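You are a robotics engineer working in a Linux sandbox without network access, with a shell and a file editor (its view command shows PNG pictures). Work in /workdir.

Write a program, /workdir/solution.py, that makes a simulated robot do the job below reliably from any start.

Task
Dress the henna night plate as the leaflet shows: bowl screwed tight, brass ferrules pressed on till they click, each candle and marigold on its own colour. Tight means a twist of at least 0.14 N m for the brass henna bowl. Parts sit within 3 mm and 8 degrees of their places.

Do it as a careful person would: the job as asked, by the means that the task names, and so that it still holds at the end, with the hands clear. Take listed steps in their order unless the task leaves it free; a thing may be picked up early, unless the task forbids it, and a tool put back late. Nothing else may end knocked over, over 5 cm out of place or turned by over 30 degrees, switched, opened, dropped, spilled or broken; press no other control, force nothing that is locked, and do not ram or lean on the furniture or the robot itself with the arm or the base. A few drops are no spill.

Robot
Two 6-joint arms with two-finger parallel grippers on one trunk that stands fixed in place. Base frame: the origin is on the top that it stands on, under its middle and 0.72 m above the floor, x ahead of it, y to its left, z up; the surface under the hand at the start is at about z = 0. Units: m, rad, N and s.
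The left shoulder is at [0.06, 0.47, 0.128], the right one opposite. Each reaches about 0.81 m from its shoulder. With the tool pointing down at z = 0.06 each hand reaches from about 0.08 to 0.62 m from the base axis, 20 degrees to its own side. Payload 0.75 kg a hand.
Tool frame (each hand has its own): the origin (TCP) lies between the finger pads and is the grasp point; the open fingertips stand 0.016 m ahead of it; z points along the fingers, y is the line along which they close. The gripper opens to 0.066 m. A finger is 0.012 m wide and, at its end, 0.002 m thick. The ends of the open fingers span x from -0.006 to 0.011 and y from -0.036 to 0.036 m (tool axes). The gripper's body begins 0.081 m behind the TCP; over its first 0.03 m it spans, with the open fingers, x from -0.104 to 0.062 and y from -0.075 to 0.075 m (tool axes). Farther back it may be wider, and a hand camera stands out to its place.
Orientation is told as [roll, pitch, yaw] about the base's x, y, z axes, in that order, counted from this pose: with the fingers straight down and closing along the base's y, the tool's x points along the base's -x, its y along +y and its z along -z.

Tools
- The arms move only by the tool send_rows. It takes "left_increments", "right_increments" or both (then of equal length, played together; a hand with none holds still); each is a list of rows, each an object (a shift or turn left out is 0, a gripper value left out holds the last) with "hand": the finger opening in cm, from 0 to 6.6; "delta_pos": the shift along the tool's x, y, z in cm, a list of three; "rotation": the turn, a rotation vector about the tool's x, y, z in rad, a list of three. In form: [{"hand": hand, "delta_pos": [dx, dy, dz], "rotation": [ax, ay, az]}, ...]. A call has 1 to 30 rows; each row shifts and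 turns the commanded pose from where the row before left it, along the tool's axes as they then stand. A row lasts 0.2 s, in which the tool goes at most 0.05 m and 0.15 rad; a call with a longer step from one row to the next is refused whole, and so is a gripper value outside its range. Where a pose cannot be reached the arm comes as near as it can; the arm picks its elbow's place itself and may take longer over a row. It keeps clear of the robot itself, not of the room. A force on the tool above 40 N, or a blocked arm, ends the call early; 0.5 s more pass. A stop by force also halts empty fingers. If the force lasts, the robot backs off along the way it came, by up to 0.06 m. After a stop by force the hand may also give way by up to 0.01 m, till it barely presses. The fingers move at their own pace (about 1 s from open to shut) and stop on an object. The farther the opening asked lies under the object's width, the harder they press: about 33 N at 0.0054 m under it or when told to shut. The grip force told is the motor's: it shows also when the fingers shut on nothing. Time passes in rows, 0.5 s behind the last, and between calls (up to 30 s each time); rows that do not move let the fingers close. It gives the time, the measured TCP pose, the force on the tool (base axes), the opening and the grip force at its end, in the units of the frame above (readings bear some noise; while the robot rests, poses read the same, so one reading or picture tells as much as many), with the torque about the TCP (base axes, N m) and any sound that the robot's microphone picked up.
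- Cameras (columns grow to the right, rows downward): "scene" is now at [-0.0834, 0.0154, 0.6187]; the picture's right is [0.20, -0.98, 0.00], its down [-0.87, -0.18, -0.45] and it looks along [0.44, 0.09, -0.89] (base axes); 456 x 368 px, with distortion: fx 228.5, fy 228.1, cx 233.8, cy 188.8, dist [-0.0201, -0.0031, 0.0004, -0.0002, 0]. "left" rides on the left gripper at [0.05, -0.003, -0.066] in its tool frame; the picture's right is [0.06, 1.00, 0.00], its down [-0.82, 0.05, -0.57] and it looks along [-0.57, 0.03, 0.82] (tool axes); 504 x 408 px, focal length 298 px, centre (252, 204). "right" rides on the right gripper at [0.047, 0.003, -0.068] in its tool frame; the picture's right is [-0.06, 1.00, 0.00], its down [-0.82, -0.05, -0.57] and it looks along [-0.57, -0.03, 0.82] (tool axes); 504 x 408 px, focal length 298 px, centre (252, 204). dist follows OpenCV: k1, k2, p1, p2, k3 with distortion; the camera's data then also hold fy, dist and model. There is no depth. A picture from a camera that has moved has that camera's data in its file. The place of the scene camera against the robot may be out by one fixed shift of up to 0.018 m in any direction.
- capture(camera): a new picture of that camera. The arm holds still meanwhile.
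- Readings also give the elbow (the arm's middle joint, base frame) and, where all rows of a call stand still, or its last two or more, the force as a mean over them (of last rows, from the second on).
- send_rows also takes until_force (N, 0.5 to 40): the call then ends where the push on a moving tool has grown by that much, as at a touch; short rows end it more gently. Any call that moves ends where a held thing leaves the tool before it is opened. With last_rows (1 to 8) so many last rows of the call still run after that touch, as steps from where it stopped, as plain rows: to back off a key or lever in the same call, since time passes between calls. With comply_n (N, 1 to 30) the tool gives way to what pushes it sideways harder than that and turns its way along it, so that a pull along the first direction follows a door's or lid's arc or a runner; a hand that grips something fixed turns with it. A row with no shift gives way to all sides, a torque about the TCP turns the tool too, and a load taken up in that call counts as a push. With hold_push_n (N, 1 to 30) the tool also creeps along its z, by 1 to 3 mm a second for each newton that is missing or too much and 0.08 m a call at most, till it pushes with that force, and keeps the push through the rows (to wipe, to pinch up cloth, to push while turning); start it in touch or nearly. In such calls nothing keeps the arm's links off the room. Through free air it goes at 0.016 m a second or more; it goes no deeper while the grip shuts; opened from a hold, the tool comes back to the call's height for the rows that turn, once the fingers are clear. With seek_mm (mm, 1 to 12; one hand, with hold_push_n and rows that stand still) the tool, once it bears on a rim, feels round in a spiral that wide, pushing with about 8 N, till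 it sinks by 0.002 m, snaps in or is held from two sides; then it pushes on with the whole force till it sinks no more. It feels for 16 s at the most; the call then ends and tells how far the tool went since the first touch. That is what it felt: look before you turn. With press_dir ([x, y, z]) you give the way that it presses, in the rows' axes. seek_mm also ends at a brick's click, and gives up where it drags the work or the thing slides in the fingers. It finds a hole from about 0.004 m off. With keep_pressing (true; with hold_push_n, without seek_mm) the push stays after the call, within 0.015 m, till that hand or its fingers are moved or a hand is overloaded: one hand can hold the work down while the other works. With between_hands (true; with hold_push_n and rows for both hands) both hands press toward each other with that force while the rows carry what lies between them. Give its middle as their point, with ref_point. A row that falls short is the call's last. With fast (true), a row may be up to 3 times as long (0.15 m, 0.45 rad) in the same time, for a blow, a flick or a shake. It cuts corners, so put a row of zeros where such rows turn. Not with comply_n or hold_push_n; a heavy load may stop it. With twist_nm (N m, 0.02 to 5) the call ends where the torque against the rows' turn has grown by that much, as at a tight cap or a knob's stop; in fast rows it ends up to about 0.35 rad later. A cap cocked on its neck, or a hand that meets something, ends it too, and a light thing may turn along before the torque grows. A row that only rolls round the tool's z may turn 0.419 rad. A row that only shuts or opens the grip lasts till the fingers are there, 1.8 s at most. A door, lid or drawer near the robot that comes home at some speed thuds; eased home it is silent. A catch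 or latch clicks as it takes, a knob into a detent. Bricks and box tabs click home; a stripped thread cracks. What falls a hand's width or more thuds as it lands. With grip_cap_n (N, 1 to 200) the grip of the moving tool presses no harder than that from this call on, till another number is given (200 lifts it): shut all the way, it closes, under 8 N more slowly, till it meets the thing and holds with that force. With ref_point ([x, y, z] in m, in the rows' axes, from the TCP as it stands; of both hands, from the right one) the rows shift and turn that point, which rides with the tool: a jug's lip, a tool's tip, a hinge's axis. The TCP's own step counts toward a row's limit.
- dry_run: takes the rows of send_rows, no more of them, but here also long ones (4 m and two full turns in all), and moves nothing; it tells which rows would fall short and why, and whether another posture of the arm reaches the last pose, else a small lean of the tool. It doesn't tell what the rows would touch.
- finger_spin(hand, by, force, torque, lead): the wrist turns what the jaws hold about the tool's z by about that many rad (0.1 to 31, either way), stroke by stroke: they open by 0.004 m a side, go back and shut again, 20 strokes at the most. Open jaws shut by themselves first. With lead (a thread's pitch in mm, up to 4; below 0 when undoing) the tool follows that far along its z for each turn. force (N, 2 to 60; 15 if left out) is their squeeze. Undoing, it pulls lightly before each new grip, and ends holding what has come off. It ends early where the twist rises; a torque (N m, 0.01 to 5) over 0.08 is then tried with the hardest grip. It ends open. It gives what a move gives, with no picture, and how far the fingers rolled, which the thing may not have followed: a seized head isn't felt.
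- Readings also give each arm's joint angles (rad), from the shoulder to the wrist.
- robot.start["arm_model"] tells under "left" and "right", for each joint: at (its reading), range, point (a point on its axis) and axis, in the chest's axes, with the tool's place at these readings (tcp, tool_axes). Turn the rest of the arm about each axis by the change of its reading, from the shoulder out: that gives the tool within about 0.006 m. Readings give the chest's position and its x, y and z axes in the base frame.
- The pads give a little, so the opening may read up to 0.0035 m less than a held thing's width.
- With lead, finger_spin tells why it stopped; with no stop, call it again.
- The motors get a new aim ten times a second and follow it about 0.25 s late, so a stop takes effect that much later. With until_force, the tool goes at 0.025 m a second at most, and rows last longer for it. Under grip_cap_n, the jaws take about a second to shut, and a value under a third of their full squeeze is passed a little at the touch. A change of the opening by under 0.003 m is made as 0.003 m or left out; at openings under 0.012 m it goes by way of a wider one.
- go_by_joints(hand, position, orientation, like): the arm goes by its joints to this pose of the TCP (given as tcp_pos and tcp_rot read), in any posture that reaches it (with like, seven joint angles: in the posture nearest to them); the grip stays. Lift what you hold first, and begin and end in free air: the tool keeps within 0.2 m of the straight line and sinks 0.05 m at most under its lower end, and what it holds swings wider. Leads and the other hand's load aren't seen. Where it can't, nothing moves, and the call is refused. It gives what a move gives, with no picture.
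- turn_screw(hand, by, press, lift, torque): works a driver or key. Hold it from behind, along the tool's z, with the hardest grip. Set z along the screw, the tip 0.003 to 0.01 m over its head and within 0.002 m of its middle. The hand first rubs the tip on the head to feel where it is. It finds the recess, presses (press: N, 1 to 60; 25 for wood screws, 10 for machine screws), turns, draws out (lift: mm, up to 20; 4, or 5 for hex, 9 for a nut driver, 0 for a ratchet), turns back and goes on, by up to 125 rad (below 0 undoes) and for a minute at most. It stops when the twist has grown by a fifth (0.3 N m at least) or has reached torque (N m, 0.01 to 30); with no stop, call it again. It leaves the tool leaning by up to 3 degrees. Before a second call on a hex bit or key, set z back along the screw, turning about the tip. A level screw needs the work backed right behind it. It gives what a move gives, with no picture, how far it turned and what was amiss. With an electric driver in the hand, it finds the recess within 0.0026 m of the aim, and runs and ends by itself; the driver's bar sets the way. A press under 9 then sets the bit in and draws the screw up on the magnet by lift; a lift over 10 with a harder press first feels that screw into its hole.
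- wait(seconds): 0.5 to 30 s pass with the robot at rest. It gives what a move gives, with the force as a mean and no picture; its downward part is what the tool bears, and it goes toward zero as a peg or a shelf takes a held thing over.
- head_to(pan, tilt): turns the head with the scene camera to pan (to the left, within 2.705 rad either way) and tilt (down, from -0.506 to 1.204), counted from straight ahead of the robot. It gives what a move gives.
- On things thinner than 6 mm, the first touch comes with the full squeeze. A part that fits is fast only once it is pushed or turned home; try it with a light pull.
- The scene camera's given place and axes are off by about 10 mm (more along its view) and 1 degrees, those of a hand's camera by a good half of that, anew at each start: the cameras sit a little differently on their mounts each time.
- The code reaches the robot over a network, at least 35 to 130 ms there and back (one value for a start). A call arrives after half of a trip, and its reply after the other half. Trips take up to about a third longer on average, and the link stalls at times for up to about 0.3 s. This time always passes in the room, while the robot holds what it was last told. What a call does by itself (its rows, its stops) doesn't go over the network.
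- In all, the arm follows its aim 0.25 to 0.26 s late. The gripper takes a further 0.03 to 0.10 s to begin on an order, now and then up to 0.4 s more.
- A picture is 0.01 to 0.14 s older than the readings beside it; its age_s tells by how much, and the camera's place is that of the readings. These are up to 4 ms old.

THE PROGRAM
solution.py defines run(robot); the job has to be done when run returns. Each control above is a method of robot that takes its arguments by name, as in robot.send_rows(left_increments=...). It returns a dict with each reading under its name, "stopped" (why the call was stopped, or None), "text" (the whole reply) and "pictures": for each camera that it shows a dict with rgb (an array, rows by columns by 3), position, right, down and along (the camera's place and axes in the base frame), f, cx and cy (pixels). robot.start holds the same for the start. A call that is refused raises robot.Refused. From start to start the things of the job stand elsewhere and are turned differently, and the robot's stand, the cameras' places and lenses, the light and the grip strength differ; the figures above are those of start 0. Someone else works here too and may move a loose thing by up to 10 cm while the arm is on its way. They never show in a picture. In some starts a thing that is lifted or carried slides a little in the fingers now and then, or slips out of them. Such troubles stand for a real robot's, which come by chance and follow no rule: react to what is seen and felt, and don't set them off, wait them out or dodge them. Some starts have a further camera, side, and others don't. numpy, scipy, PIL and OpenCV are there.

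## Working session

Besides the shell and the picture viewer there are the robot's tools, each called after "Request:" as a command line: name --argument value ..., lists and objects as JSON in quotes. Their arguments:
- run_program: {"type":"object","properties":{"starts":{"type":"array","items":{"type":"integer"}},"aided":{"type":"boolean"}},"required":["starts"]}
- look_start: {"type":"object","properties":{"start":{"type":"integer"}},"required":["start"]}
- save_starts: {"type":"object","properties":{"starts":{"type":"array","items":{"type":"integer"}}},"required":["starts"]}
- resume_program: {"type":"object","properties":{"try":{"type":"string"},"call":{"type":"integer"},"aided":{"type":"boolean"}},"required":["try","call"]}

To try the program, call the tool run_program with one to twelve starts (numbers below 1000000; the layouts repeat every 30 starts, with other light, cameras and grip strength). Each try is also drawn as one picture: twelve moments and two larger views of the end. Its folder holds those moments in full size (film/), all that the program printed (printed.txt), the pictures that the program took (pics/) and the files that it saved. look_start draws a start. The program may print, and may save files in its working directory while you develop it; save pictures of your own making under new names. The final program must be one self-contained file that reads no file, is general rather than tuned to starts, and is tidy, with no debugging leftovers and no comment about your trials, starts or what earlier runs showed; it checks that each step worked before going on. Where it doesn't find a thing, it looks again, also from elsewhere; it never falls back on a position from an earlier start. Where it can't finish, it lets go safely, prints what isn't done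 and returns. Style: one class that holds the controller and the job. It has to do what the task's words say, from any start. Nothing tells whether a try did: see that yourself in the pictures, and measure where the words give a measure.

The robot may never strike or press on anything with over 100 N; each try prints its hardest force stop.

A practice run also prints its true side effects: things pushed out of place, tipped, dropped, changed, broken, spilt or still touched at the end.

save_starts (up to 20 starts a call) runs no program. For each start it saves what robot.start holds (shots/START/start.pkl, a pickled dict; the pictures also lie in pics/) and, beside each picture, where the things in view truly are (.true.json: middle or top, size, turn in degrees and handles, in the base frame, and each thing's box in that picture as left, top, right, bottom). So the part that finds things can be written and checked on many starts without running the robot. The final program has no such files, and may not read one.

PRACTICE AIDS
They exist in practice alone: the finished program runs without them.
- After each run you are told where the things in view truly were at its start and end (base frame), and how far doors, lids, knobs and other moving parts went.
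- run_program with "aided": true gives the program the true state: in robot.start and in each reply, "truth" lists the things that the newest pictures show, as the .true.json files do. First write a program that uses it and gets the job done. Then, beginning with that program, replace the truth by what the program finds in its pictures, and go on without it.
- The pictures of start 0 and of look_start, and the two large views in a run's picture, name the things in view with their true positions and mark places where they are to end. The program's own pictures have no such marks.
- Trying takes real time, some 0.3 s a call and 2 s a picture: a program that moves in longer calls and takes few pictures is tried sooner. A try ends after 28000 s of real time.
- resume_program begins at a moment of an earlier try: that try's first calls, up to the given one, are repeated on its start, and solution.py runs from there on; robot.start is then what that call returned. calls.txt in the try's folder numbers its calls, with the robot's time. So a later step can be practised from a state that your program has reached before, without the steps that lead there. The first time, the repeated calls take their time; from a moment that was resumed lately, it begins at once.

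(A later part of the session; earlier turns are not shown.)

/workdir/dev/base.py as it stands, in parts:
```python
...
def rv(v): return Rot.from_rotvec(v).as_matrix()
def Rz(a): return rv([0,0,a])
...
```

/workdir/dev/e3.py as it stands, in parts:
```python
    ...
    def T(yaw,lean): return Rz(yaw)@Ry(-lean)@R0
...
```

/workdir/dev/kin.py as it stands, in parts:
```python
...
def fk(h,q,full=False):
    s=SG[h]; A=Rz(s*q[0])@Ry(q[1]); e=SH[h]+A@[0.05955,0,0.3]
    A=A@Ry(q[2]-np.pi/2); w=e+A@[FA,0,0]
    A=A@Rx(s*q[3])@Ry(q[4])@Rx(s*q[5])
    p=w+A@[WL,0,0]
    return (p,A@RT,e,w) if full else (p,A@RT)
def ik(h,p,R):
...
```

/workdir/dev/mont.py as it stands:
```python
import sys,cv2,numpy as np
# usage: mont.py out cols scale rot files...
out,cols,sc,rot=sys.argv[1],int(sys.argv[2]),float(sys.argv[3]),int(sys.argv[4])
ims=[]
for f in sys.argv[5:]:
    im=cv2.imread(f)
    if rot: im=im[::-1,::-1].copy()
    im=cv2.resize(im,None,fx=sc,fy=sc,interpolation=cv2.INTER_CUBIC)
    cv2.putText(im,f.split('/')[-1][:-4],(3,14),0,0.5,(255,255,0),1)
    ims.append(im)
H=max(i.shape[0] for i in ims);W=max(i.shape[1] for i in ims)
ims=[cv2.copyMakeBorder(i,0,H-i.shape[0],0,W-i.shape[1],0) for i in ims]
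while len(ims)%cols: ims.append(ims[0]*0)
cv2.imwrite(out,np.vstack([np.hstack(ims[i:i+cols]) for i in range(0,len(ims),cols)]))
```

Request:
run_program --starts '[0]'

```text
start 0: the program ran to its end; ended at 83 s after 100 calls; force stops 0; side effects: none; picture: runs/006_start0/film.png
truly, at the start (base frame, m): henna night plate middle [0.331, 0.043, 0.011], turned -94.0 degrees; candle middle [0.385, -0.195, 0.039], turned 180.0 degrees; plastic marigold middle [0.036, 0.092, 0.018], turned -154.0 degrees; candle middle [0.445, -0.195, 0.039], turned 180.0 degrees; plastic marigold middle [0.361, 0.214, 0.018], turned 175.0 degrees; candle middle [0.385, -0.255, 0.039], turned 180.0 degrees; plastic marigold middle [0.185, 0.327, 0.018], turned 64.0 degrees; candle middle [0.445, -0.255, 0.039], turned 180.0 degrees; plastic marigold middle [0.281, 0.379, 0.018], turned 12.0 degrees; brass henna bowl middle [0.435, 0.299, 0.025], turned 15.0 degrees; candle ferrule middle [0.139, -0.102, 0.013], turned -135.0 degrees; candle ferrule middle [0.576, -0.224, 0.013], turned 172.0 degrees; candle ferrule middle [0.314, -0.164, 0.013], turned -8.0 degrees; candle ferrule middle [0.045, -0.084, 0.013], turned 168.0 degrees; leaflet middle [0.613, 0.029, 0.133], turned -91.0 degrees; lac bangle middle [0.32, -0.445, 0.006], turned -90.0 degrees
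truly, at the end (base frame, m): henna night plate middle [0.331, 0.043, 0.011], turned -94.0 degrees; candle middle [0.385, -0.195, 0.039], turned 180.0 degrees; plastic marigold middle [0.036, 0.092, 0.018], turned -154.0 degrees; candle middle [0.445, -0.195, 0.039], turned 180.0 degrees; plastic marigold middle [0.361, 0.214, 0.018], turned 175.0 degrees; candle middle [0.385, -0.255, 0.039], turned 180.0 degrees; plastic marigold middle [0.185, 0.327, 0.018], turned 64.0 degrees; candle middle [0.445, -0.255, 0.039], turned 180.0 degrees; plastic marigold middle [0.281, 0.379, 0.018], turned 12.0 degrees; brass henna bowl middle [0.435, 0.299, 0.025], turned 15.0 degrees; candle ferrule middle [0.139, -0.102, 0.013], turned -135.0 degrees; candle ferrule middle [0.576, -0.224, 0.013], turned 172.0 degrees; candle ferrule middle [0.314, -0.164, 0.013], turned -8.0 degrees; lac bangle middle [0.32, -0.445, 0.006], turned -90.0 degrees; lac bangle middle [0.225, -0.445, 0.006], turned -90.0 degrees; leaflet middle [0.613, 0.029, 0.133], turned -91.0 degrees
```

```bash
cd /workdir; mkdir -p dev/p6; python3 - <<'E'
import pickle,cv2
L=[x for x in pickle.load(open('runs/006_start0/log.pkl','rb')) if x[0]!='move']
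for i,(t,c,d) in enumerate(L):
    cv2.imwrite(f'dev/p6/{i:02d}{t}{c[0]}.png',d['pic']['rgb'][:,:,::-1])
E
cd dev/p6; ls | tr '\n' ' '; python3 ../mont.py ../a.png 4 0.9 1 *plate*; python3 ../mont.py ../b.png 4 0.95 1 *mari* *bowl* *fer* *can* *sider*
```

```text
00fingl.png 01fingr.png 02fingl.png 03fingr.png 04fingl.png 05fingr.png 06fingl.png 07fingr.png 08fingl.png 09fingr.png 10fingl.png 11fingr.png 12fingl.png 13fingr.png 14platel.png 15platel.png 16platel.png 17platel.png 18platel.png 19platel.png 20platel.png 21platel.png 22platel.png 23platel.png 24platel.png 25platel.png 26maril.png 27maril.png 28maril.png 29bowll.png 30bowll.png 31bowll.png 32bowll.png 33plater.png 34plater.png 35plater.png 36plater.png 37ferr.png 38ferr.png 39ferr.png 40ferr.png 41ferr.png 42canr.png 43canr.png 44canr.png 45sider.png 46sides.png 
```

View /workdir/dev/a.png

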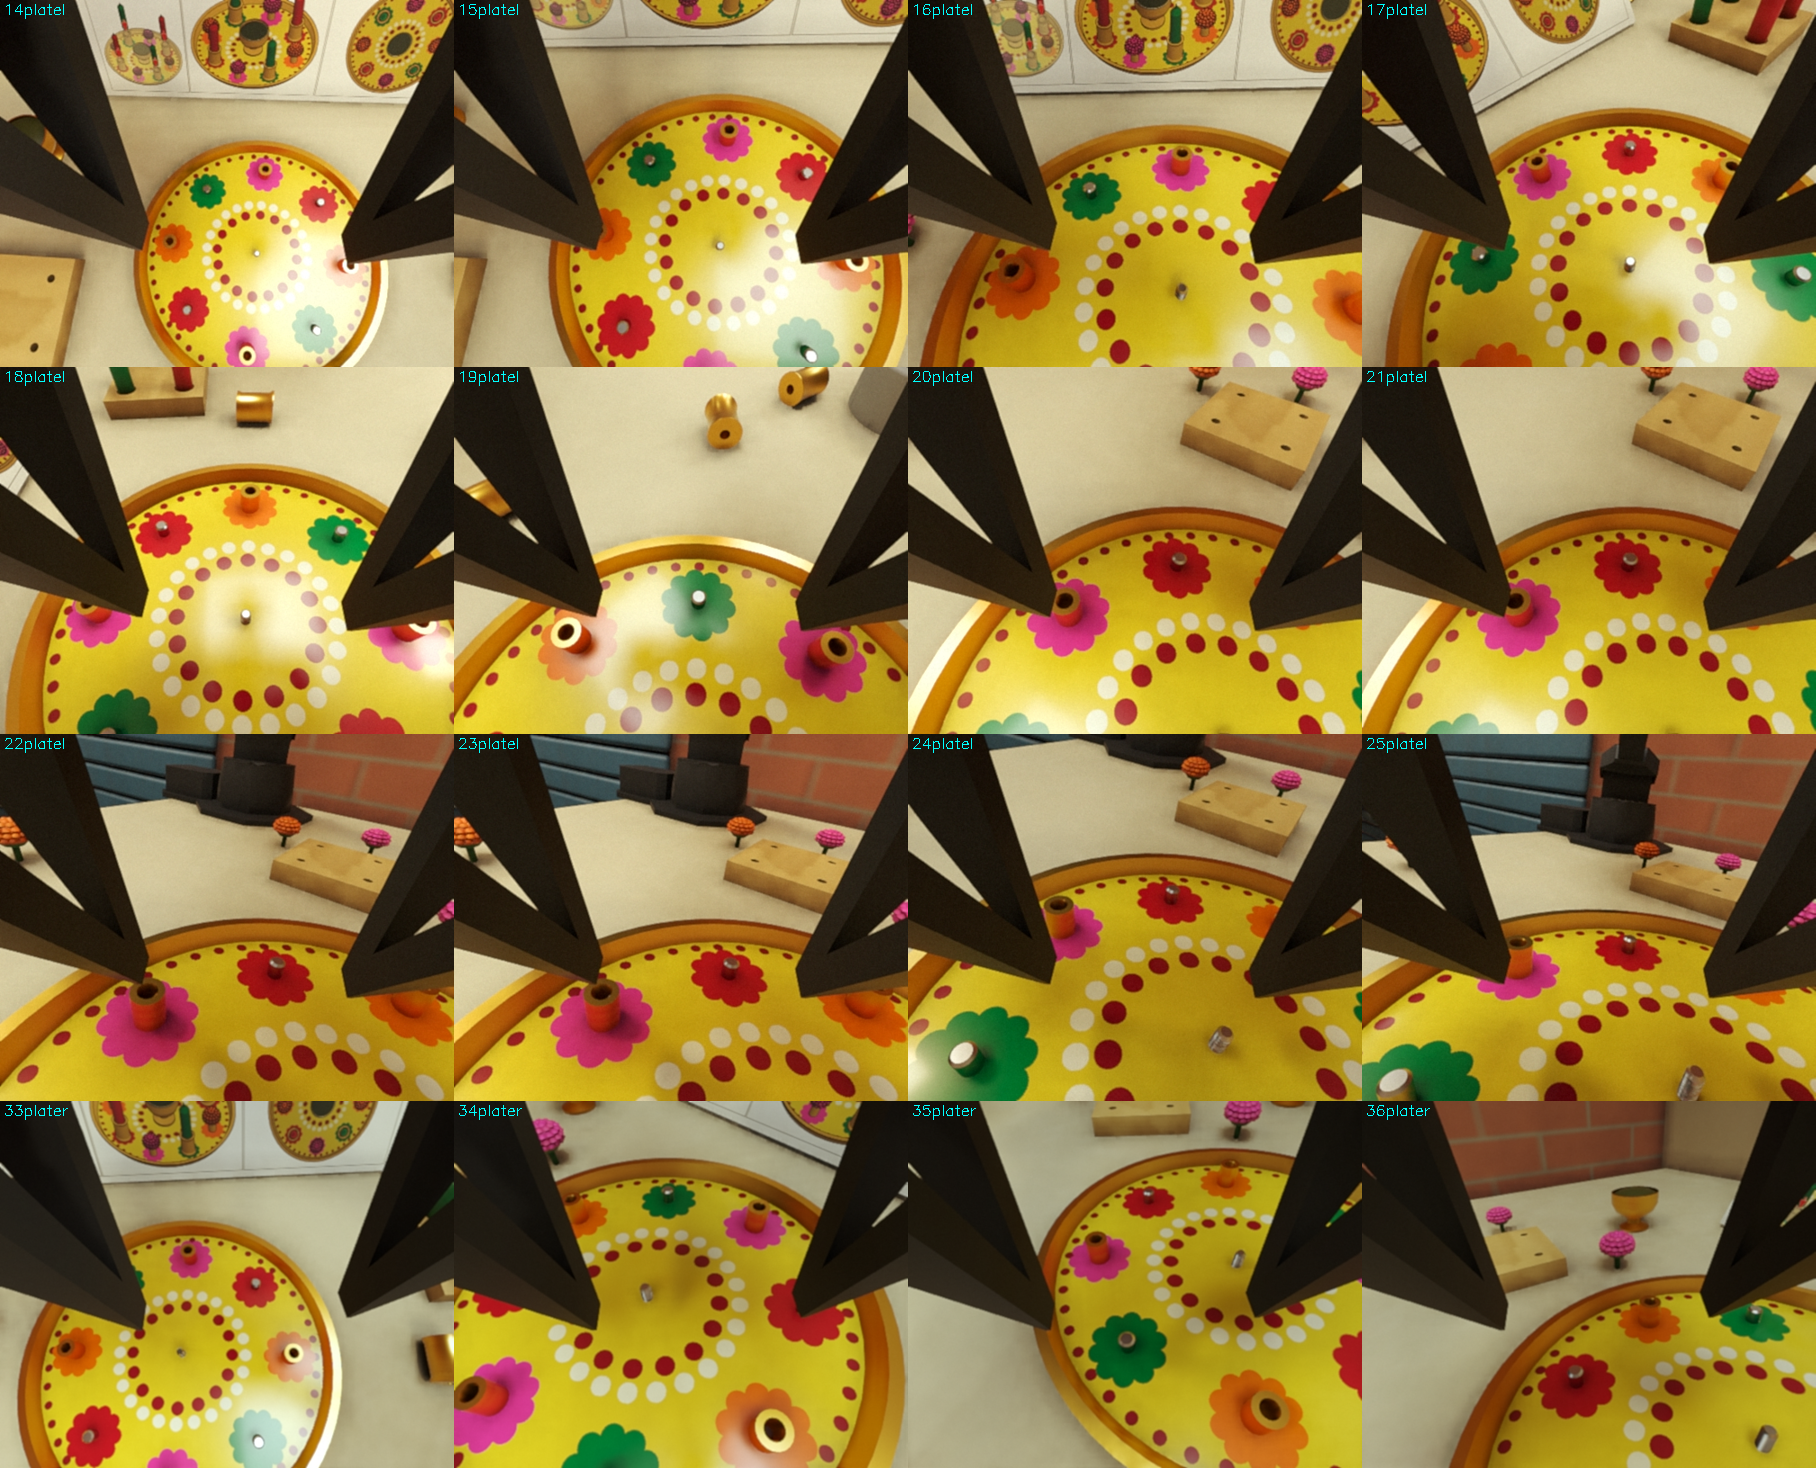

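View /workdir/dev/b.png

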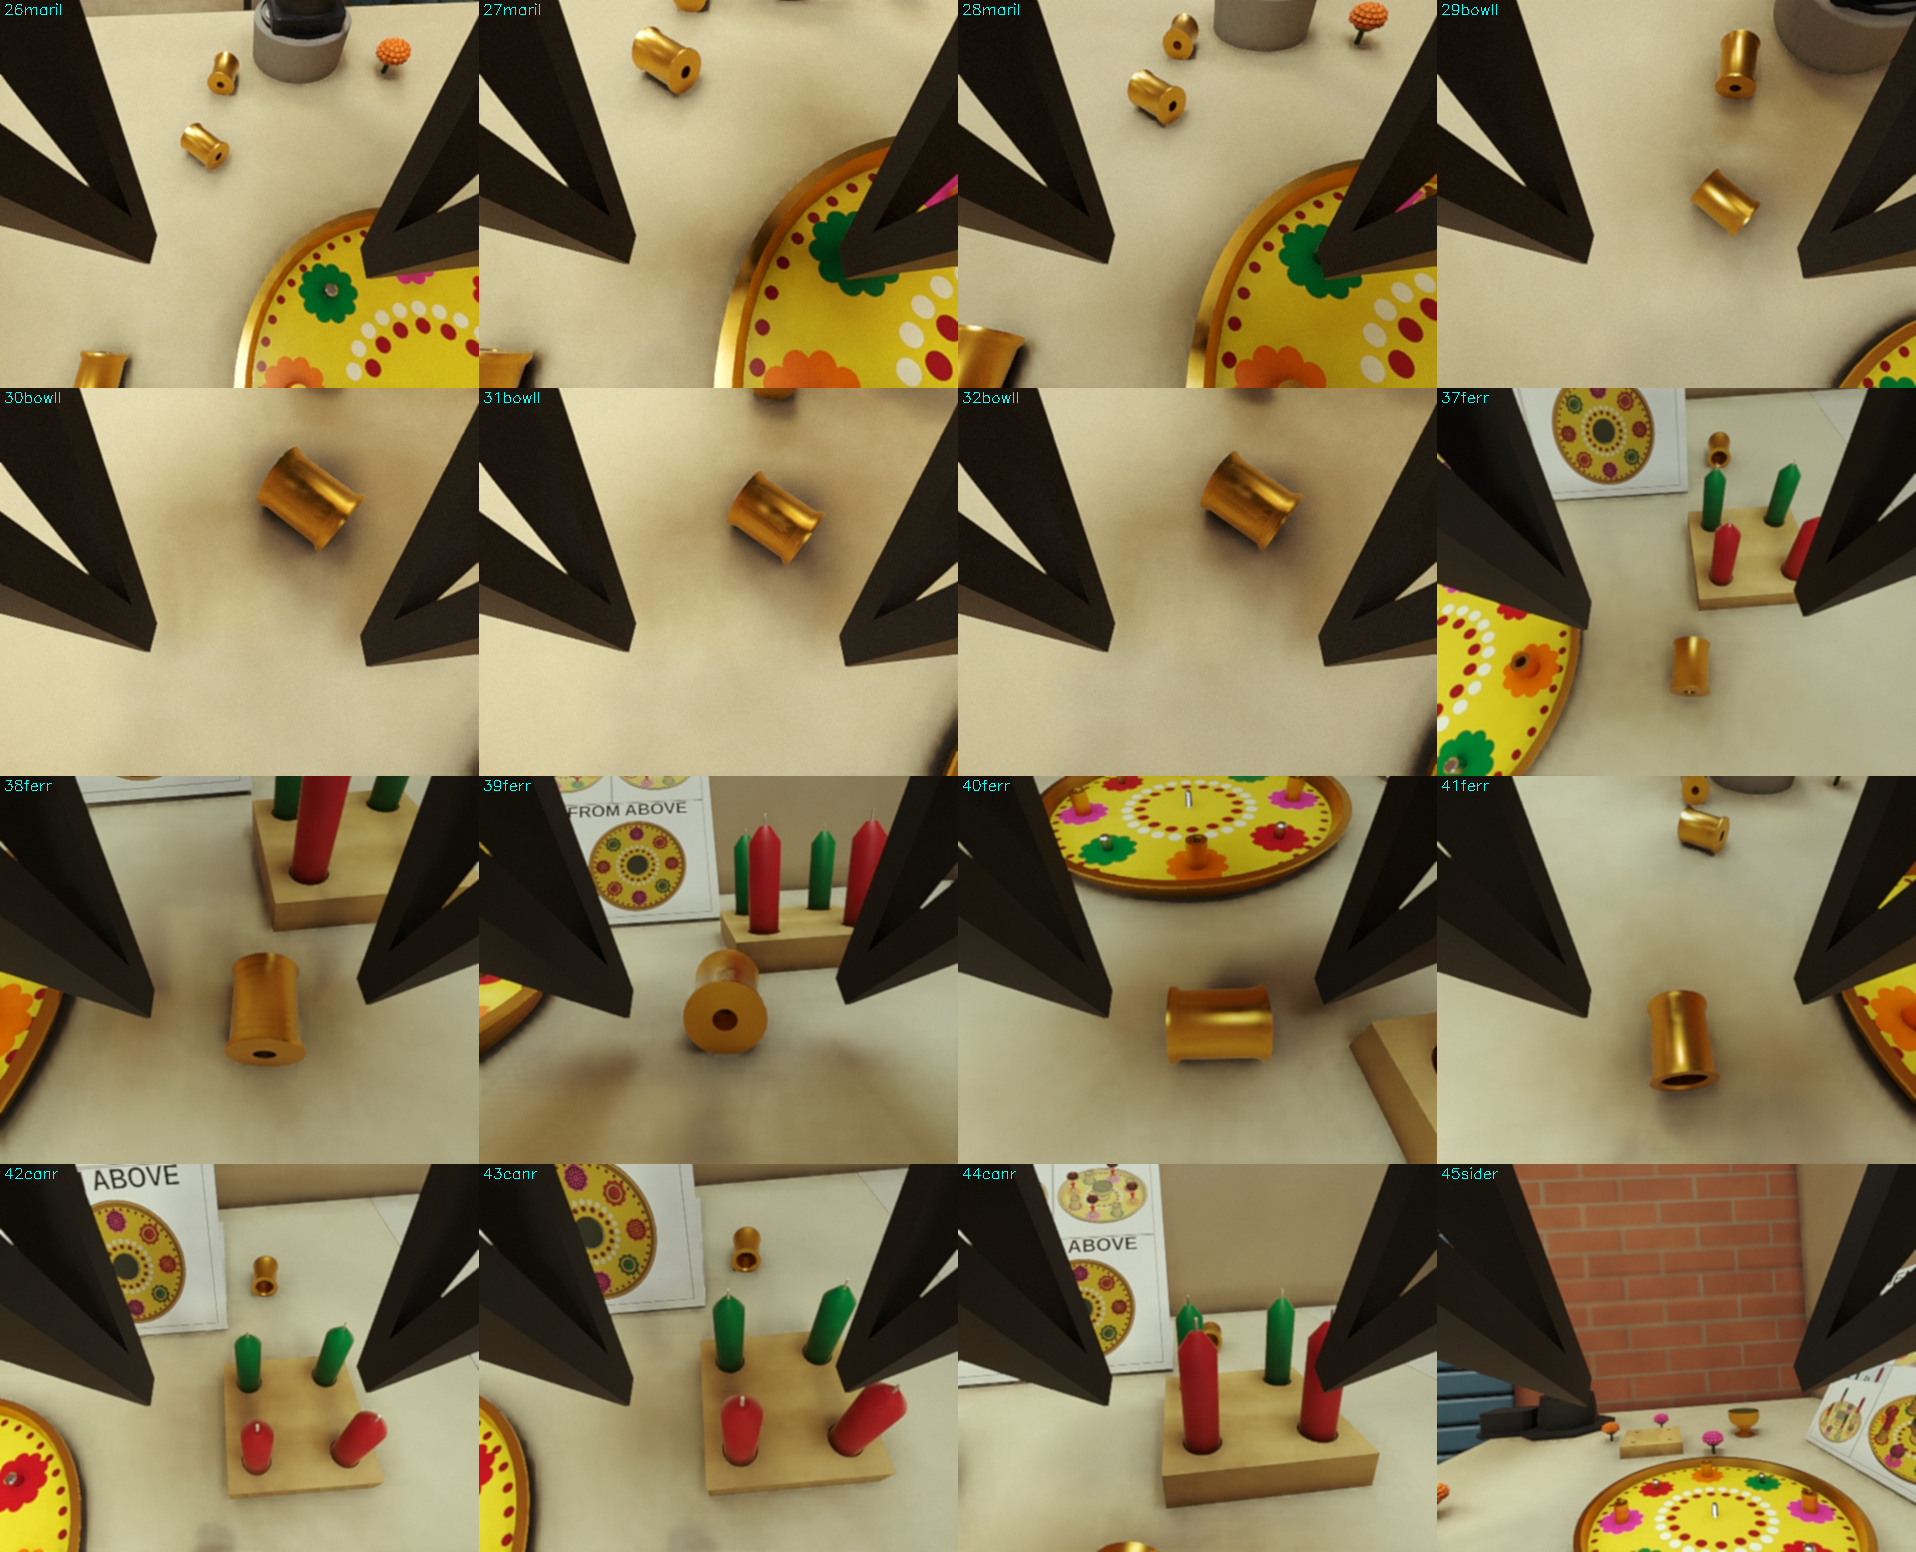

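```bash
cd /workdir; cat > dev/pm.py <<'E'
exec(open('dev/base.py').read()); exec(open('dev/kin.py').read())
L=[x for x in pickle.load(open('runs/006_start0/log.pkl','rb')) if x[0]!='move']
def K(p): return np.array([[p['f'],0,p['cx']],[0,p['f'],p['cy']],[0,0,1]])
def Rc(p): return np.array([p['right'],p['down'],p['along']]).T
def rect(p,c,yaw,z,R=None,t=None,res=0.00025,half=0.135):
    R=Rc(p) if R is None else R; t=p['position'] if t is None else t
    g=np.arange(-half,half,res); X,Y=np.meshgrid(g,-g)
    P=np.stack([X,Y,0*X],-1)@Rz(yaw).T+[c[0],c[1],z]
    Q=(P-t)@R; u=Q[...,0]/Q[...,2]*p['f']+p['cx']; v=Q[...,1]/Q[...,2]*p['f']+p['cy']
    return cv2.remap(p['rgb'],u.astype('f4'),v.astype('f4'),cv2.INTER_CUBIC)
if __name__=='__main__':
    ims=[rect(L[i][2]['pic'],(0.331,0.043),np.radians(-94),0.004,res=0.0003)[:,:,::-1] for i in (15,33)]
    cv2.imwrite('dev/a.png',np.hstack(ims))
    M=[x[2] for x in pickle.load(open('runs/005_start0/log.pkl','rb')) if x[0]=='move' and x[1]=='left']
    D=[];T=[]
    for m in M:
        q=ik('left',*m['meas']); qc=ik('left',*m['cmd']); p,R=fk('left',q); J=np.zeros((6,6))
        for j in range(6):
            p2,R2=fk('left',q+1e-5*np.eye(6)[j]); J[:3,j]=(p2-p)/1e-5; J[3:,j]=Rot.from_matrix(R2@R.T).as_rotvec()/1e-5
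        D.append(q-qc); T.append(J.T@np.r_[m['F'],m['M']])
    D=np.array(D);T=np.array(T)
    for j in range(6):
        a=np.polyfit(T[:,j],D[:,j],1); print(j,'kp',1/a[0],'bias',a[1],'res',np.std(np.polyval(a,T[:,j])-D[:,j]),T[:,j].min(),T[:,j].max())
E
python3 dev/pm.py
```

```text
0 kp 207.38830300243072 bias -0.000667120000824852 res 0.002010782528352579 -0.4908891500770112 0.5650244714477073
1 kp -439.3720439117019 bias 0.00418324132481462 res 0.011516788873858309 -1.8264078953971044 1.8215554126753377
2 kp 315.5592191740741 bias 0.0001385580881772232 res 0.0027918640557563685 -3.632664365238896 3.38741559808764
3 kp 350.9930999012895 bias -0.004482429837069256 res 0.0009110980938297519 -0.08874616114895106 0.3559589121922991
4 kp -667.5143970905433 bias 0.0019284477075459435 res 0.002879112566600195 -2.458746915851217 2.1915428907342647
5 kp 25.900677680901637 bias -0.0019304058123620447 res 0.0020374041652973054 -0.02007781486866321 0.06742876719167545
```

View /workdir/dev/a.png

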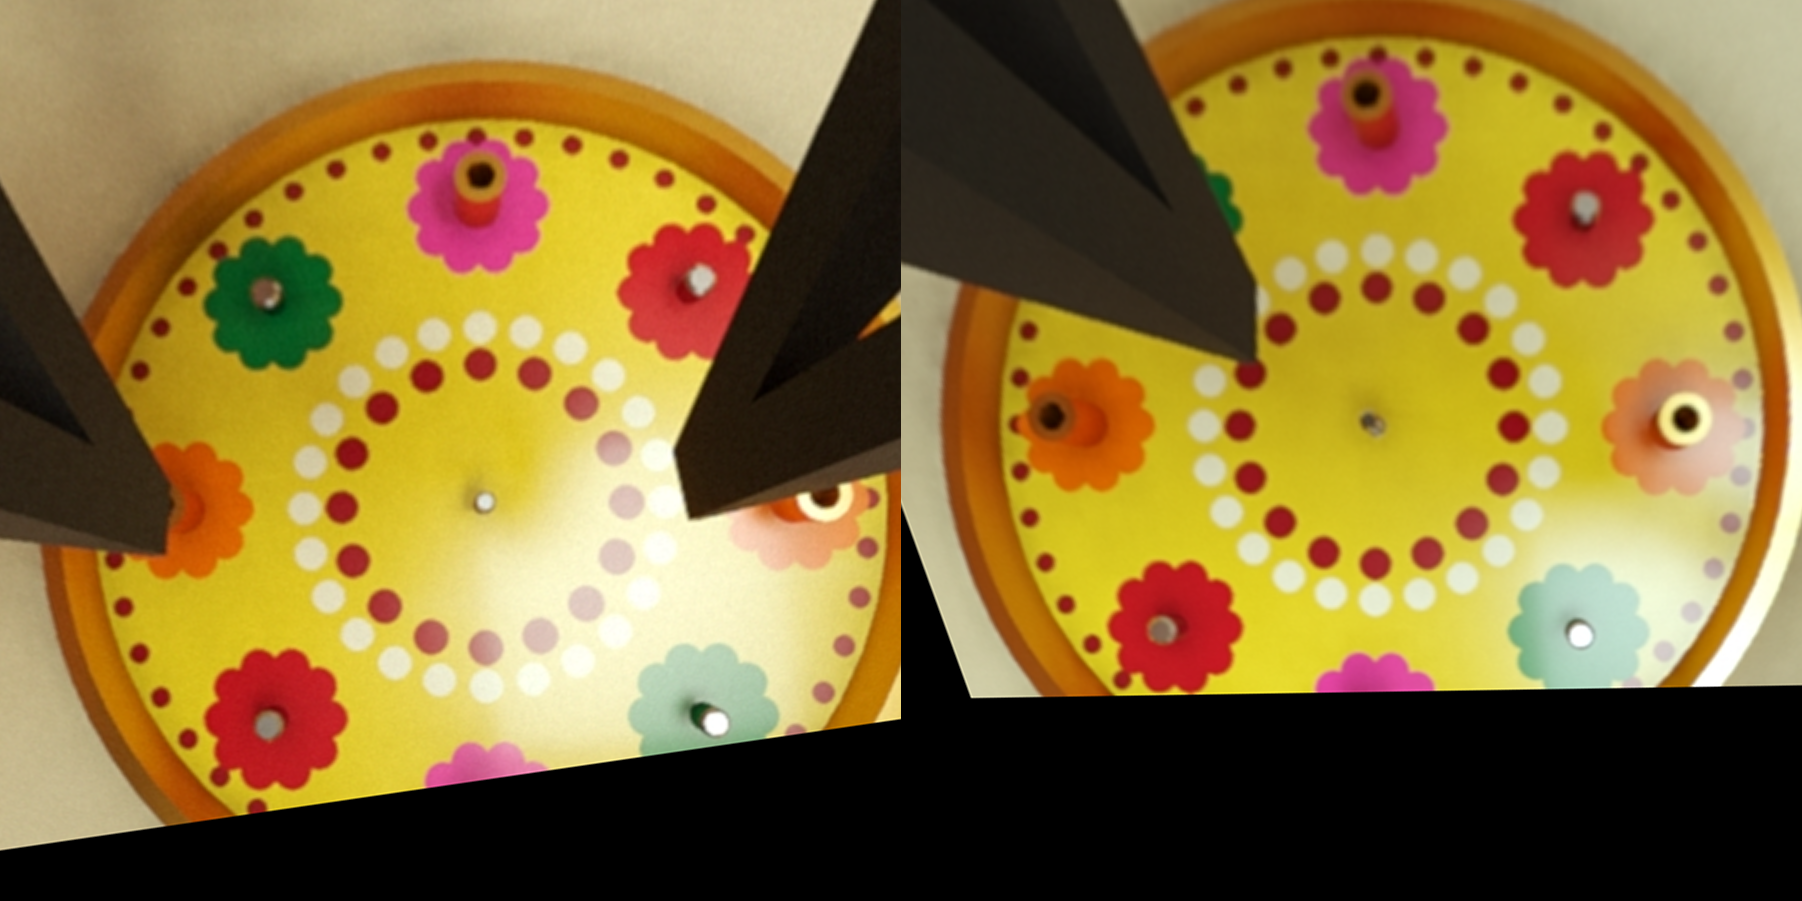

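```bash
cd /workdir; cat > dev/pnp.py <<'E'
exec(open('dev/pm.py').read().split("if __name__")[0])
from scipy.optimize import least_squares
RINGS=[(16,0.0415,0.0046,1,-1),(24,0.0518,0.0048,2,1),(48,0.1090,0.0027,1,-1)]
def dots(rs=None):
    out=[]
    for k,(n,r,a,ch,sg) in enumerate(RINGS):
        if rs is not None: r=rs[k]
        for i in range(n): out.append((r*np.cos(2*np.pi*i/n),r*np.sin(2*np.pi*i/n),0,a,ch,sg,k))
    return np.array(out)
def proj(P,R,t,p):
    Q=(P-t)@R; return Q[...,:2]/Q[...,2:]*p['f']+[p['cx'],p['cy']]
def match(p,R,t,D,reach,res=0.0004):
    im=p['rgb'].astype('f4'); I=[];U=[];S=[]
    for i,d in enumerate(D):
        a=d[3]; m=int((a+0.0017)/res); w=m+int(reach/res)
        g=np.arange(-w,w+1)*res; X,Y=np.meshgrid(g,g)
        uv=proj(np.stack([X+d[0],Y+d[1],0*X],-1),R,t,p).astype('f4')
        c=uv[w,w]
        if not(3<c[0]<501 and 3<c[1]<405): continue
        patch=cv2.remap(im[...,int(d[4])],uv[...,0],uv[...,1],cv2.INTER_LINEAR)
        r=np.hypot(X,Y)[w-m:w+m+1,w-m:w+m+1]
        T=(d[5]*np.tanh((a-r)/0.0006)).astype('f4'); mask=(r<m*res).astype('f4')
        C=np.nan_to_num(cv2.matchTemplate(patch,T,cv2.TM_CCOEFF_NORMED,mask=mask),posinf=0,neginf=0)
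        y,x=np.unravel_index(C.argmax(),C.shape)
        if not(0<x<C.shape[1]-1 and 0<y<C.shape[0]-1) or C[y,x]<0.85: continue
        dx=0.5*(C[y,x-1]-C[y,x+1])/(C[y,x-1]-2*C[y,x]+C[y,x+1]); dy=0.5*(C[y-1,x]-C[y+1,x])/(C[y-1,x]-2*C[y,x]+C[y+1,x])
        P=np.array([d[0]+(x+dx-(w-m))*res,d[1]+(y+dy-(w-m))*res,0])
        I.append(i);U.append(proj(P,R,t,p));S.append(C[y,x])
    return np.array(I,int),np.array(U),np.array(S)
def solve(p,R,t,P,U,fs=0.5):
    f=lambda x:(proj(P,R@rv(x[:3]),t+x[3:],p)-U).ravel()
    r=least_squares(f,np.zeros(6),loss='cauchy',f_scale=fs,x_scale=[1,1,1,.1,.1,.1]); e=np.linalg.norm(f(r.x).reshape(-1,2),axis=1)
    return R@rv(r.x[:3]),t+r.x[3:],e
def locate(p,R,t,D=None,search=0.024):
    D=dots() if D is None else D
    best=None
    g=np.arange(-search,search+1e-9,0.008)
    for dx in g:
      for dy in g:
        R1,t1=R,t+[dx,dy,0]
        I,U,S=match(p,R1,t1,D[:40],0.006,res=0.001)
        if len(I)>5 and (best is None or len(I)>best[0]): best=(len(I),R1,t1,I,U)
    if best is None: return None
    _,R,t,I,U=best
    R,t,e=solve(p,R,t,D[I,:3],U,2)
    for reach in(0.005,0.003,0.0015):
        I,U,S=match(p,R,t,D,reach); R,t,e=solve(p,R,t,D[I,:3],U)
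    return R,t,I[e<1],U[e<1],e
if __name__=='__main__':
    Rp=Rz(np.radians(-94)); tp=np.array([0.331,0.043,0.004]); out={}
    for i,(tag,c,d) in enumerate(L):
        if tag!='plate': continue
        p=d['pic']; R=Rp.T@Rc(p); t=Rp.T@(p['position']-tp)
        r=locate(p,R,t)
        if r is None: print(i,None); continue
        out[i]=r
        print(i,c,len(r[2]),len(r[4]),'med px %.2f'%np.median(r[4]),'dt',np.round(1000*Rp@(r[1]-t),1),'dR',np.round(np.degrees(Rp@Rot.from_matrix(r[0]@R.T).as_rotvec()),2))
    pickle.dump(out,open('dev/pnp6.pkl','wb'))
    keys=[k for k in out if len(out[k][2])>20]
    def f(x):
        D=dots([x[0],x[1],0.109]); r=[]
        for n,k in enumerate(keys):
            R,t,I,U,_=out[k]; y=x[6+6*n:12+6*n]; p=dict(L[k][2]['pic'])
            if FREE: p['f']+=x[2]; p['cx']+=x[3]; p['cy']+=x[4]
            uv=proj(D[I,:3],R@rv(y[:3]),t+y[3:],p); n2=(uv-[p['cx'],p['cy']])/p['f']; uv=uv+FREE*x[5]*p['f']*n2*(n2**2).sum(1)[:,None]
            r.append((uv-U).ravel())
        return np.concatenate(r)
    for FREE in(0,1):
        r=least_squares(f,np.r_[0.0415,0.0518,np.zeros(4+6*len(keys))],x_scale='jac',loss='soft_l1',f_scale=0.2); print(r.x[:2]*1000,r.x[2:6],np.std(r.fun))
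E
time python3 dev/pnp.py
```

```text
14 left 71 72 med px 0.24 dt [ 8.  -0.7 -7.6] dR [ 1.72 -2.35  0.19]
15 left 54 60 med px 0.29 dt [ 8.2  1.4 -7.8] dR [ 1.85 -2.57 -0.93]
16 left 32 41 med px 0.36 dt [ 9.5  1.9 -1.6] dR [ 1.63 -2.72 -1.73]
17 left 38 48 med px 0.42 dt [10.8 -8.1 -0.2] dR [ 1.62 -2.87 -1.81]
18 left 48 55 med px 0.34 dt [  4.  -16.6   1.6] dR [ 1.55 -3.07 -1.78]
19 left 20 23 med px 0.28 dt [ -6.8 -17.5   2. ] dR [ 0.78 -3.25 -1.72]
20 left 23 30 med px 0.37 dt [-14.5   1.5   0.7] dR [ 0.75 -2.79 -2.13]
21 left 23 30 med px 0.33 dt [-14.6   1.6   0.5] dR [ 0.8  -2.81 -2.15]
22 left 18 22 med px 0.34 dt [-12.4   0.6   3.8] dR [ 0.79 -2.7  -1.61]
23 left 18 22 med px 0.35 dt [-12.4   0.6   3.9] dR [ 0.82 -2.7  -1.62]
24 left 21 30 med px 0.38 dt [-13.5   1.2   2.3] dR [ 0.86 -2.72 -1.68]
25 left 21 29 med px 0.39 dt [-13.3  -0.1   5. ] dR [ 0.8  -2.82 -0.53]
33 right 60 64 med px 0.24 dt [-0.8  1.2 -1.4] dR [1.68 1.38 0.51]
34 right 43 50 med px 0.38 dt [-4.3  0.7 -3.7] dR [ 2.02  2.   -0.39]
35 right 46 52 med px 0.31 dt [-5.3 -3.1 -5. ] dR [ 1.84  2.58 -0.61]
36 right 23 28 med px 0.31 dt [-3.7  1.9 -3.4] dR [ 1.74  2.16 -0.52]
[41.0086 51.9453] [-18.4048   5.6745 -11.9416  19.6123] 0.20255528044110943
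[41.019 51.964] [-0.3298 -0.5874 -1.1392  0.0003] 0.19538139853824846
real	0m20.110s
user	0m21.070s
sys	0m0.084s
```

```bash
cd /workdir; sed -i 's/(16,0.0415,/(16,0.041,/; s/(24,0.0518,/(24,0.052,/' dev/pnp.py; cat > dev/k1.py <<'E'
exec(open('dev/pnp.py').read().split("if __name__=='__main__':\n    Rp")[0])
L5=pickle.load(open('runs/005_start0/log.pkl','rb'))
Rp=Rz(np.radians(-94)); tp=np.array([0.331,0.043,0.004]); prev=None; O=[]
for n,(tag,c,d) in enumerate(L5):
    if tag=='move': mv=d; continue
    p=d['pic']; R=Rp.T@Rc(p); t=Rp.T@(p['position']-tp)
    if prev is None: r=locate(p,R,t)
    else: r=locate(p,prev[0]@R,t+prev[1],search=0)
    prev=(r[0]@R.T,r[1]-t)
    q=ik('left',*mv['meas']); dq=q-ik('left',*mv['cmd'])
    Rt=Rp@r[0]; tt=Rp@r[1]+tp
    tcp=tt+Rt@Rc(p).T@(mv['meas'][0]-p['position'])
    print(mv['cmd'][0],len(r[2]),'tcp err',np.round(1000*(tcp-mv['meas'][0]),1),'dR',np.round(np.degrees(Rp@Rot.from_matrix(prev[0]).as_rotvec()),2),np.round(dq*1000))
E
python3 dev/k1.py
```

```text
[0.33 0.08 0.1 ] 38 tcp err [12.6  2.8  1.1] dR [ 1.64 -2.62 -1.86] [-0. -6. 11. -3.  6. -3.]
[0.33 0.08 0.1 ] 38 tcp err [12.8  2.7  1.1] dR [ 1.6  -2.67 -1.86] [-0. -6. 10. -4.  4. -2.]
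[0.34 0.08 0.1 ] 35 tcp err [12.7  2.6  0.9] dR [ 1.65 -2.66 -1.82] [ 3. -5. 10. -3. -3.  1.]
[0.344 0.08  0.1  ] 36 tcp err [12.7  2.8  0.9] dR [ 1.67 -2.61 -1.81] [ 3. -5.  8. -3. -2.  1.]
[0.348 0.08  0.1  ] 35 tcp err [13.   3.   1.1] dR [ 1.68 -2.58 -1.81] [ 3. -4.  6. -3.  0.  2.]
[0.344 0.08  0.1  ] 35 tcp err [13.   3.   1.1] dR [ 1.69 -2.58 -1.8 ] [-3.  4. -9. -3.  6. -5.]
[0.34 0.08 0.1 ] 36 tcp err [13.   2.6  1. ] dR [ 1.68 -2.6  -1.84] [-3. 12. -8. -4.  5. -5.]
[0.336 0.08  0.1  ] 35 tcp err [12.8  2.9  1.1] dR [ 1.61 -2.63 -1.85] [-2. 19. -9. -4.  5. -3.]
[0.332 0.08  0.1  ] 36 tcp err [12.8  2.6  0.8] dR [ 1.63 -2.68 -1.91] [-4. 22. -7. -3.  4. -5.]
[0.326 0.08  0.1  ] 36 tcp err [12.7  2.7  1. ] dR [ 1.58 -2.67 -1.89] [-3. 22. -8. -4.  4. -4.]
[0.322 0.08  0.1  ] 41 tcp err [12.9  2.6  1.2] dR [ 1.66 -2.6  -1.87] [ -2.  23. -10.  -4.   5.  -3.]
[0.318 0.08  0.1  ] 42 tcp err [12.9  2.5  1. ] dR [ 1.63 -2.64 -1.9 ] [-2. 21. -5. -4.  2. -3.]
[0.314 0.08  0.1  ] 45 tcp err [12.8  2.4  1.4] dR [ 1.65 -2.6  -1.9 ] [-2. 22. -7. -5.  5. -3.]
[0.314 0.09  0.1  ] 46 tcp err [13.1  2.3  1.2] dR [ 1.62 -2.61 -1.96] [  4.  23. -10.  -4.   5.   3.]
[0.314 0.094 0.1  ] 44 tcp err [13.   2.5  1.2] dR [ 1.66 -2.64 -1.97] [ 4. 21. -8. -4.  6.  4.]
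[0.314 0.098 0.1  ] 43 tcp err [13.   2.6  1.2] dR [ 1.69 -2.62 -2.02] [ 3. 22. -9. -3.  3.  1.]
[0.314 0.094 0.1  ] 43 tcp err [12.9  2.4  1. ] dR [ 1.68 -2.63 -1.98] [-1. 11.  8. -5. -3. -2.]
[0.314 0.09  0.1  ] 46 tcp err [13.   2.5  1.2] dR [ 1.7  -2.61 -1.93] [-3.  0. 12. -4. -4. -2.]
[0.314 0.086 0.1  ] 46 tcp err [12.8  2.5  1.3] dR [ 1.67 -2.64 -1.89] [-1. -8. 10. -5. -3. -2.]
[0.314 0.082 0.1  ] 45 tcp err [13.1  2.5  1. ] dR [ 1.62 -2.63 -1.89] [-1. -7. 11. -6. -3.  0.]
[0.314 0.076 0.1  ] 44 tcp err [12.8  2.4  1.1] dR [ 1.65 -2.68 -1.85] [-1. -8. 10. -6. -1. -2.]
[0.314 0.072 0.1  ] 44 tcp err [12.8  2.4  1.1] dR [ 1.59 -2.67 -1.83] [-2. -8. 13. -6. -4. -3.]
[0.314 0.068 0.1  ] 43 tcp err [13.   2.4  1.2] dR [ 1.59 -2.7  -1.81] [-3. -7. 10. -6. -2. -4.]
[0.314 0.064 0.1  ] 44 tcp err [12.9  2.3  1. ] dR [ 1.59 -2.76 -1.79] [-3. -7. 10. -6. -1. -2.]
[0.314 0.064 0.11 ] 44 tcp err [12.8  2.2  0.8] dR [ 1.57 -2.76 -1.7 ] [-2.  2.  6. -4. -2. -1.]
[0.314 0.064 0.114] 47 tcp err [12.9  2.3  0.9] dR [ 1.61 -2.79 -1.69] [-1.  5.  8. -5. -1. -0.]
[0.314 0.064 0.118] 46 tcp err [12.7  2.2  0.9] dR [ 1.58 -2.8  -1.67] [-2.  8.  8. -4. -2. -1.]
[0.314 0.064 0.114] 44 tcp err [13.   2.5  0.9] dR [ 1.59 -2.78 -1.65] [-2.  4.  1. -4.  5. -1.]
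[0.314 0.064 0.11 ] 47 tcp err [13.   2.5  0.8] dR [ 1.57 -2.77 -1.66] [-2.  2. -7. -5.  5. -1.]
[0.314 0.064 0.106] 47 tcp err [12.8  2.4  1. ] dR [ 1.56 -2.78 -1.66] [-2. -1. -9. -5.  5. -1.]
[0.314 0.064 0.102] 46 tcp err [12.8  2.5  0.9] dR [ 1.53 -2.77 -1.72] [ -2.  -3. -10.  -4.   7.  -1.]
[0.314 0.064 0.096] 43 tcp err [12.8  2.3  0.9] dR [ 1.53 -2.77 -1.74] [-1. -6. -8. -5.  4. -0.]
[0.314 0.064 0.092] 43 tcp err [12.6  2.4  1. ] dR [ 1.53 -2.78 -1.81] [-1. -5. -7. -4.  6. -2.]
[0.314 0.064 0.088] 43 tcp err [12.7  2.3  1.1] dR [ 1.53 -2.75 -1.83] [-2. -6. -6. -4.  5. -2.]
[0.314 0.064 0.084] 43 tcp err [12.5  2.3  1. ] dR [ 1.52 -2.73 -1.87] [ -1.  -4. -10.  -5.   5.  -2.]
```

```bash
cd /workdir; cat > dev/k2.py <<'E'
exec(open('dev/pm.py').read().split("if __name__")[0])
M=[x[2] for x in pickle.load(open('runs/005_start0/log.pkl','rb')) if x[0]=='move' and x[1]=='left']
D=[];T=[];T2=[];T3=[]
for m in M:
    q=ik('left',*m['meas']); qc=ik('left',*m['cmd']); p,R=fk('left',q); J=np.zeros((6,6))
    for j in range(6):
        p2,R2=fk('left',q+1e-5*np.eye(6)[j]); J[:3,j]=(p2-p)/1e-5; J[3:,j]=Rot.from_matrix(R2@R.T).as_rotvec()/1e-5
    w=fk('left',q,True)[3]; F=np.array(m['F']); Mo=np.array(m['M'])
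    D.append(q-qc); T.append(J.T@np.r_[F,Mo]); T2.append(J.T@np.r_[F,Mo+np.cross(w-p,F)]); T3.append(J[3:].T@Mo)
D=np.array(D)
for T in (T2,T3):
  T=np.array(T)
  for j in range(6):
    a=np.polyfit(T[:,j],D[:,j],1); print(j,'kp %.1f bias %.4f res %.4f sd %.4f'%(1/a[0],a[1],np.std(np.polyval(a,T[:,j])-D[:,j]),D[:,j].std()),T[:,j].min().round(2),T[:,j].max().round(2))
E
python3 dev/k2.py; python3 -c "
import cv2
im=cv2.imread('shots/20/pics/000_side.png'); print(im.shape); a=im[150:400,130:480]
im=cv2.imread('runs/006_start0/film/'+sorted(__import__('os').listdir('runs/006_start0/film'))[-1]); print(im.shape)
cv2.imwrite('dev/a.png',cv2.resize(a,None,fx=3,fy=3,interpolation=cv2.INTER_CUBIC))"; ls runs/006_start0/film
```

```text
0 kp 209.8 bias -0.0007 res 0.0020 sd 0.0024 -0.5 0.57
1 kp 124.8 bias 0.0036 res 0.0025 sd 0.0117 -1.52 2.5
2 kp 108.3 bias -0.0003 res 0.0020 sd 0.0091 -1.21 1.36
3 kp 1788.1 bias -0.0043 res 0.0010 sd 0.0010 0.04 0.14
4 kp 60.0 bias 0.0010 res 0.0013 sd 0.0038 -0.27 0.26
5 kp 25.9 bias -0.0019 res 0.0020 sd 0.0021 -0.02 0.07
0 kp -18.9 bias -0.0018 res 0.0022 sd 0.0024 -0.07 0.02
1 kp 35.8 bias 0.0027 res 0.0101 sd 0.0117 -0.27 0.26
2 kp -28.6 bias 0.0023 res 0.0050 sd 0.0091 -0.27 0.26
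3 kp 1789.8 bias -0.0043 res 0.0010 sd 0.0010 0.04 0.14
4 kp 60.0 bias 0.0010 res 0.0013 sd 0.0038 -0.27 0.26
5 kp 25.9 bias -0.0019 res 0.0020 sd 0.0021 -0.02 0.07
(528, 656, 3)
(400, 640, 3)
00_0s.png
01_6s.png
02_18s.png
03_25s.png
04_37s.png
05_42s.png
06_54s.png
07_62s.png
08_72s.png
09_77s.png
10_83s.png
11_83s.png
```

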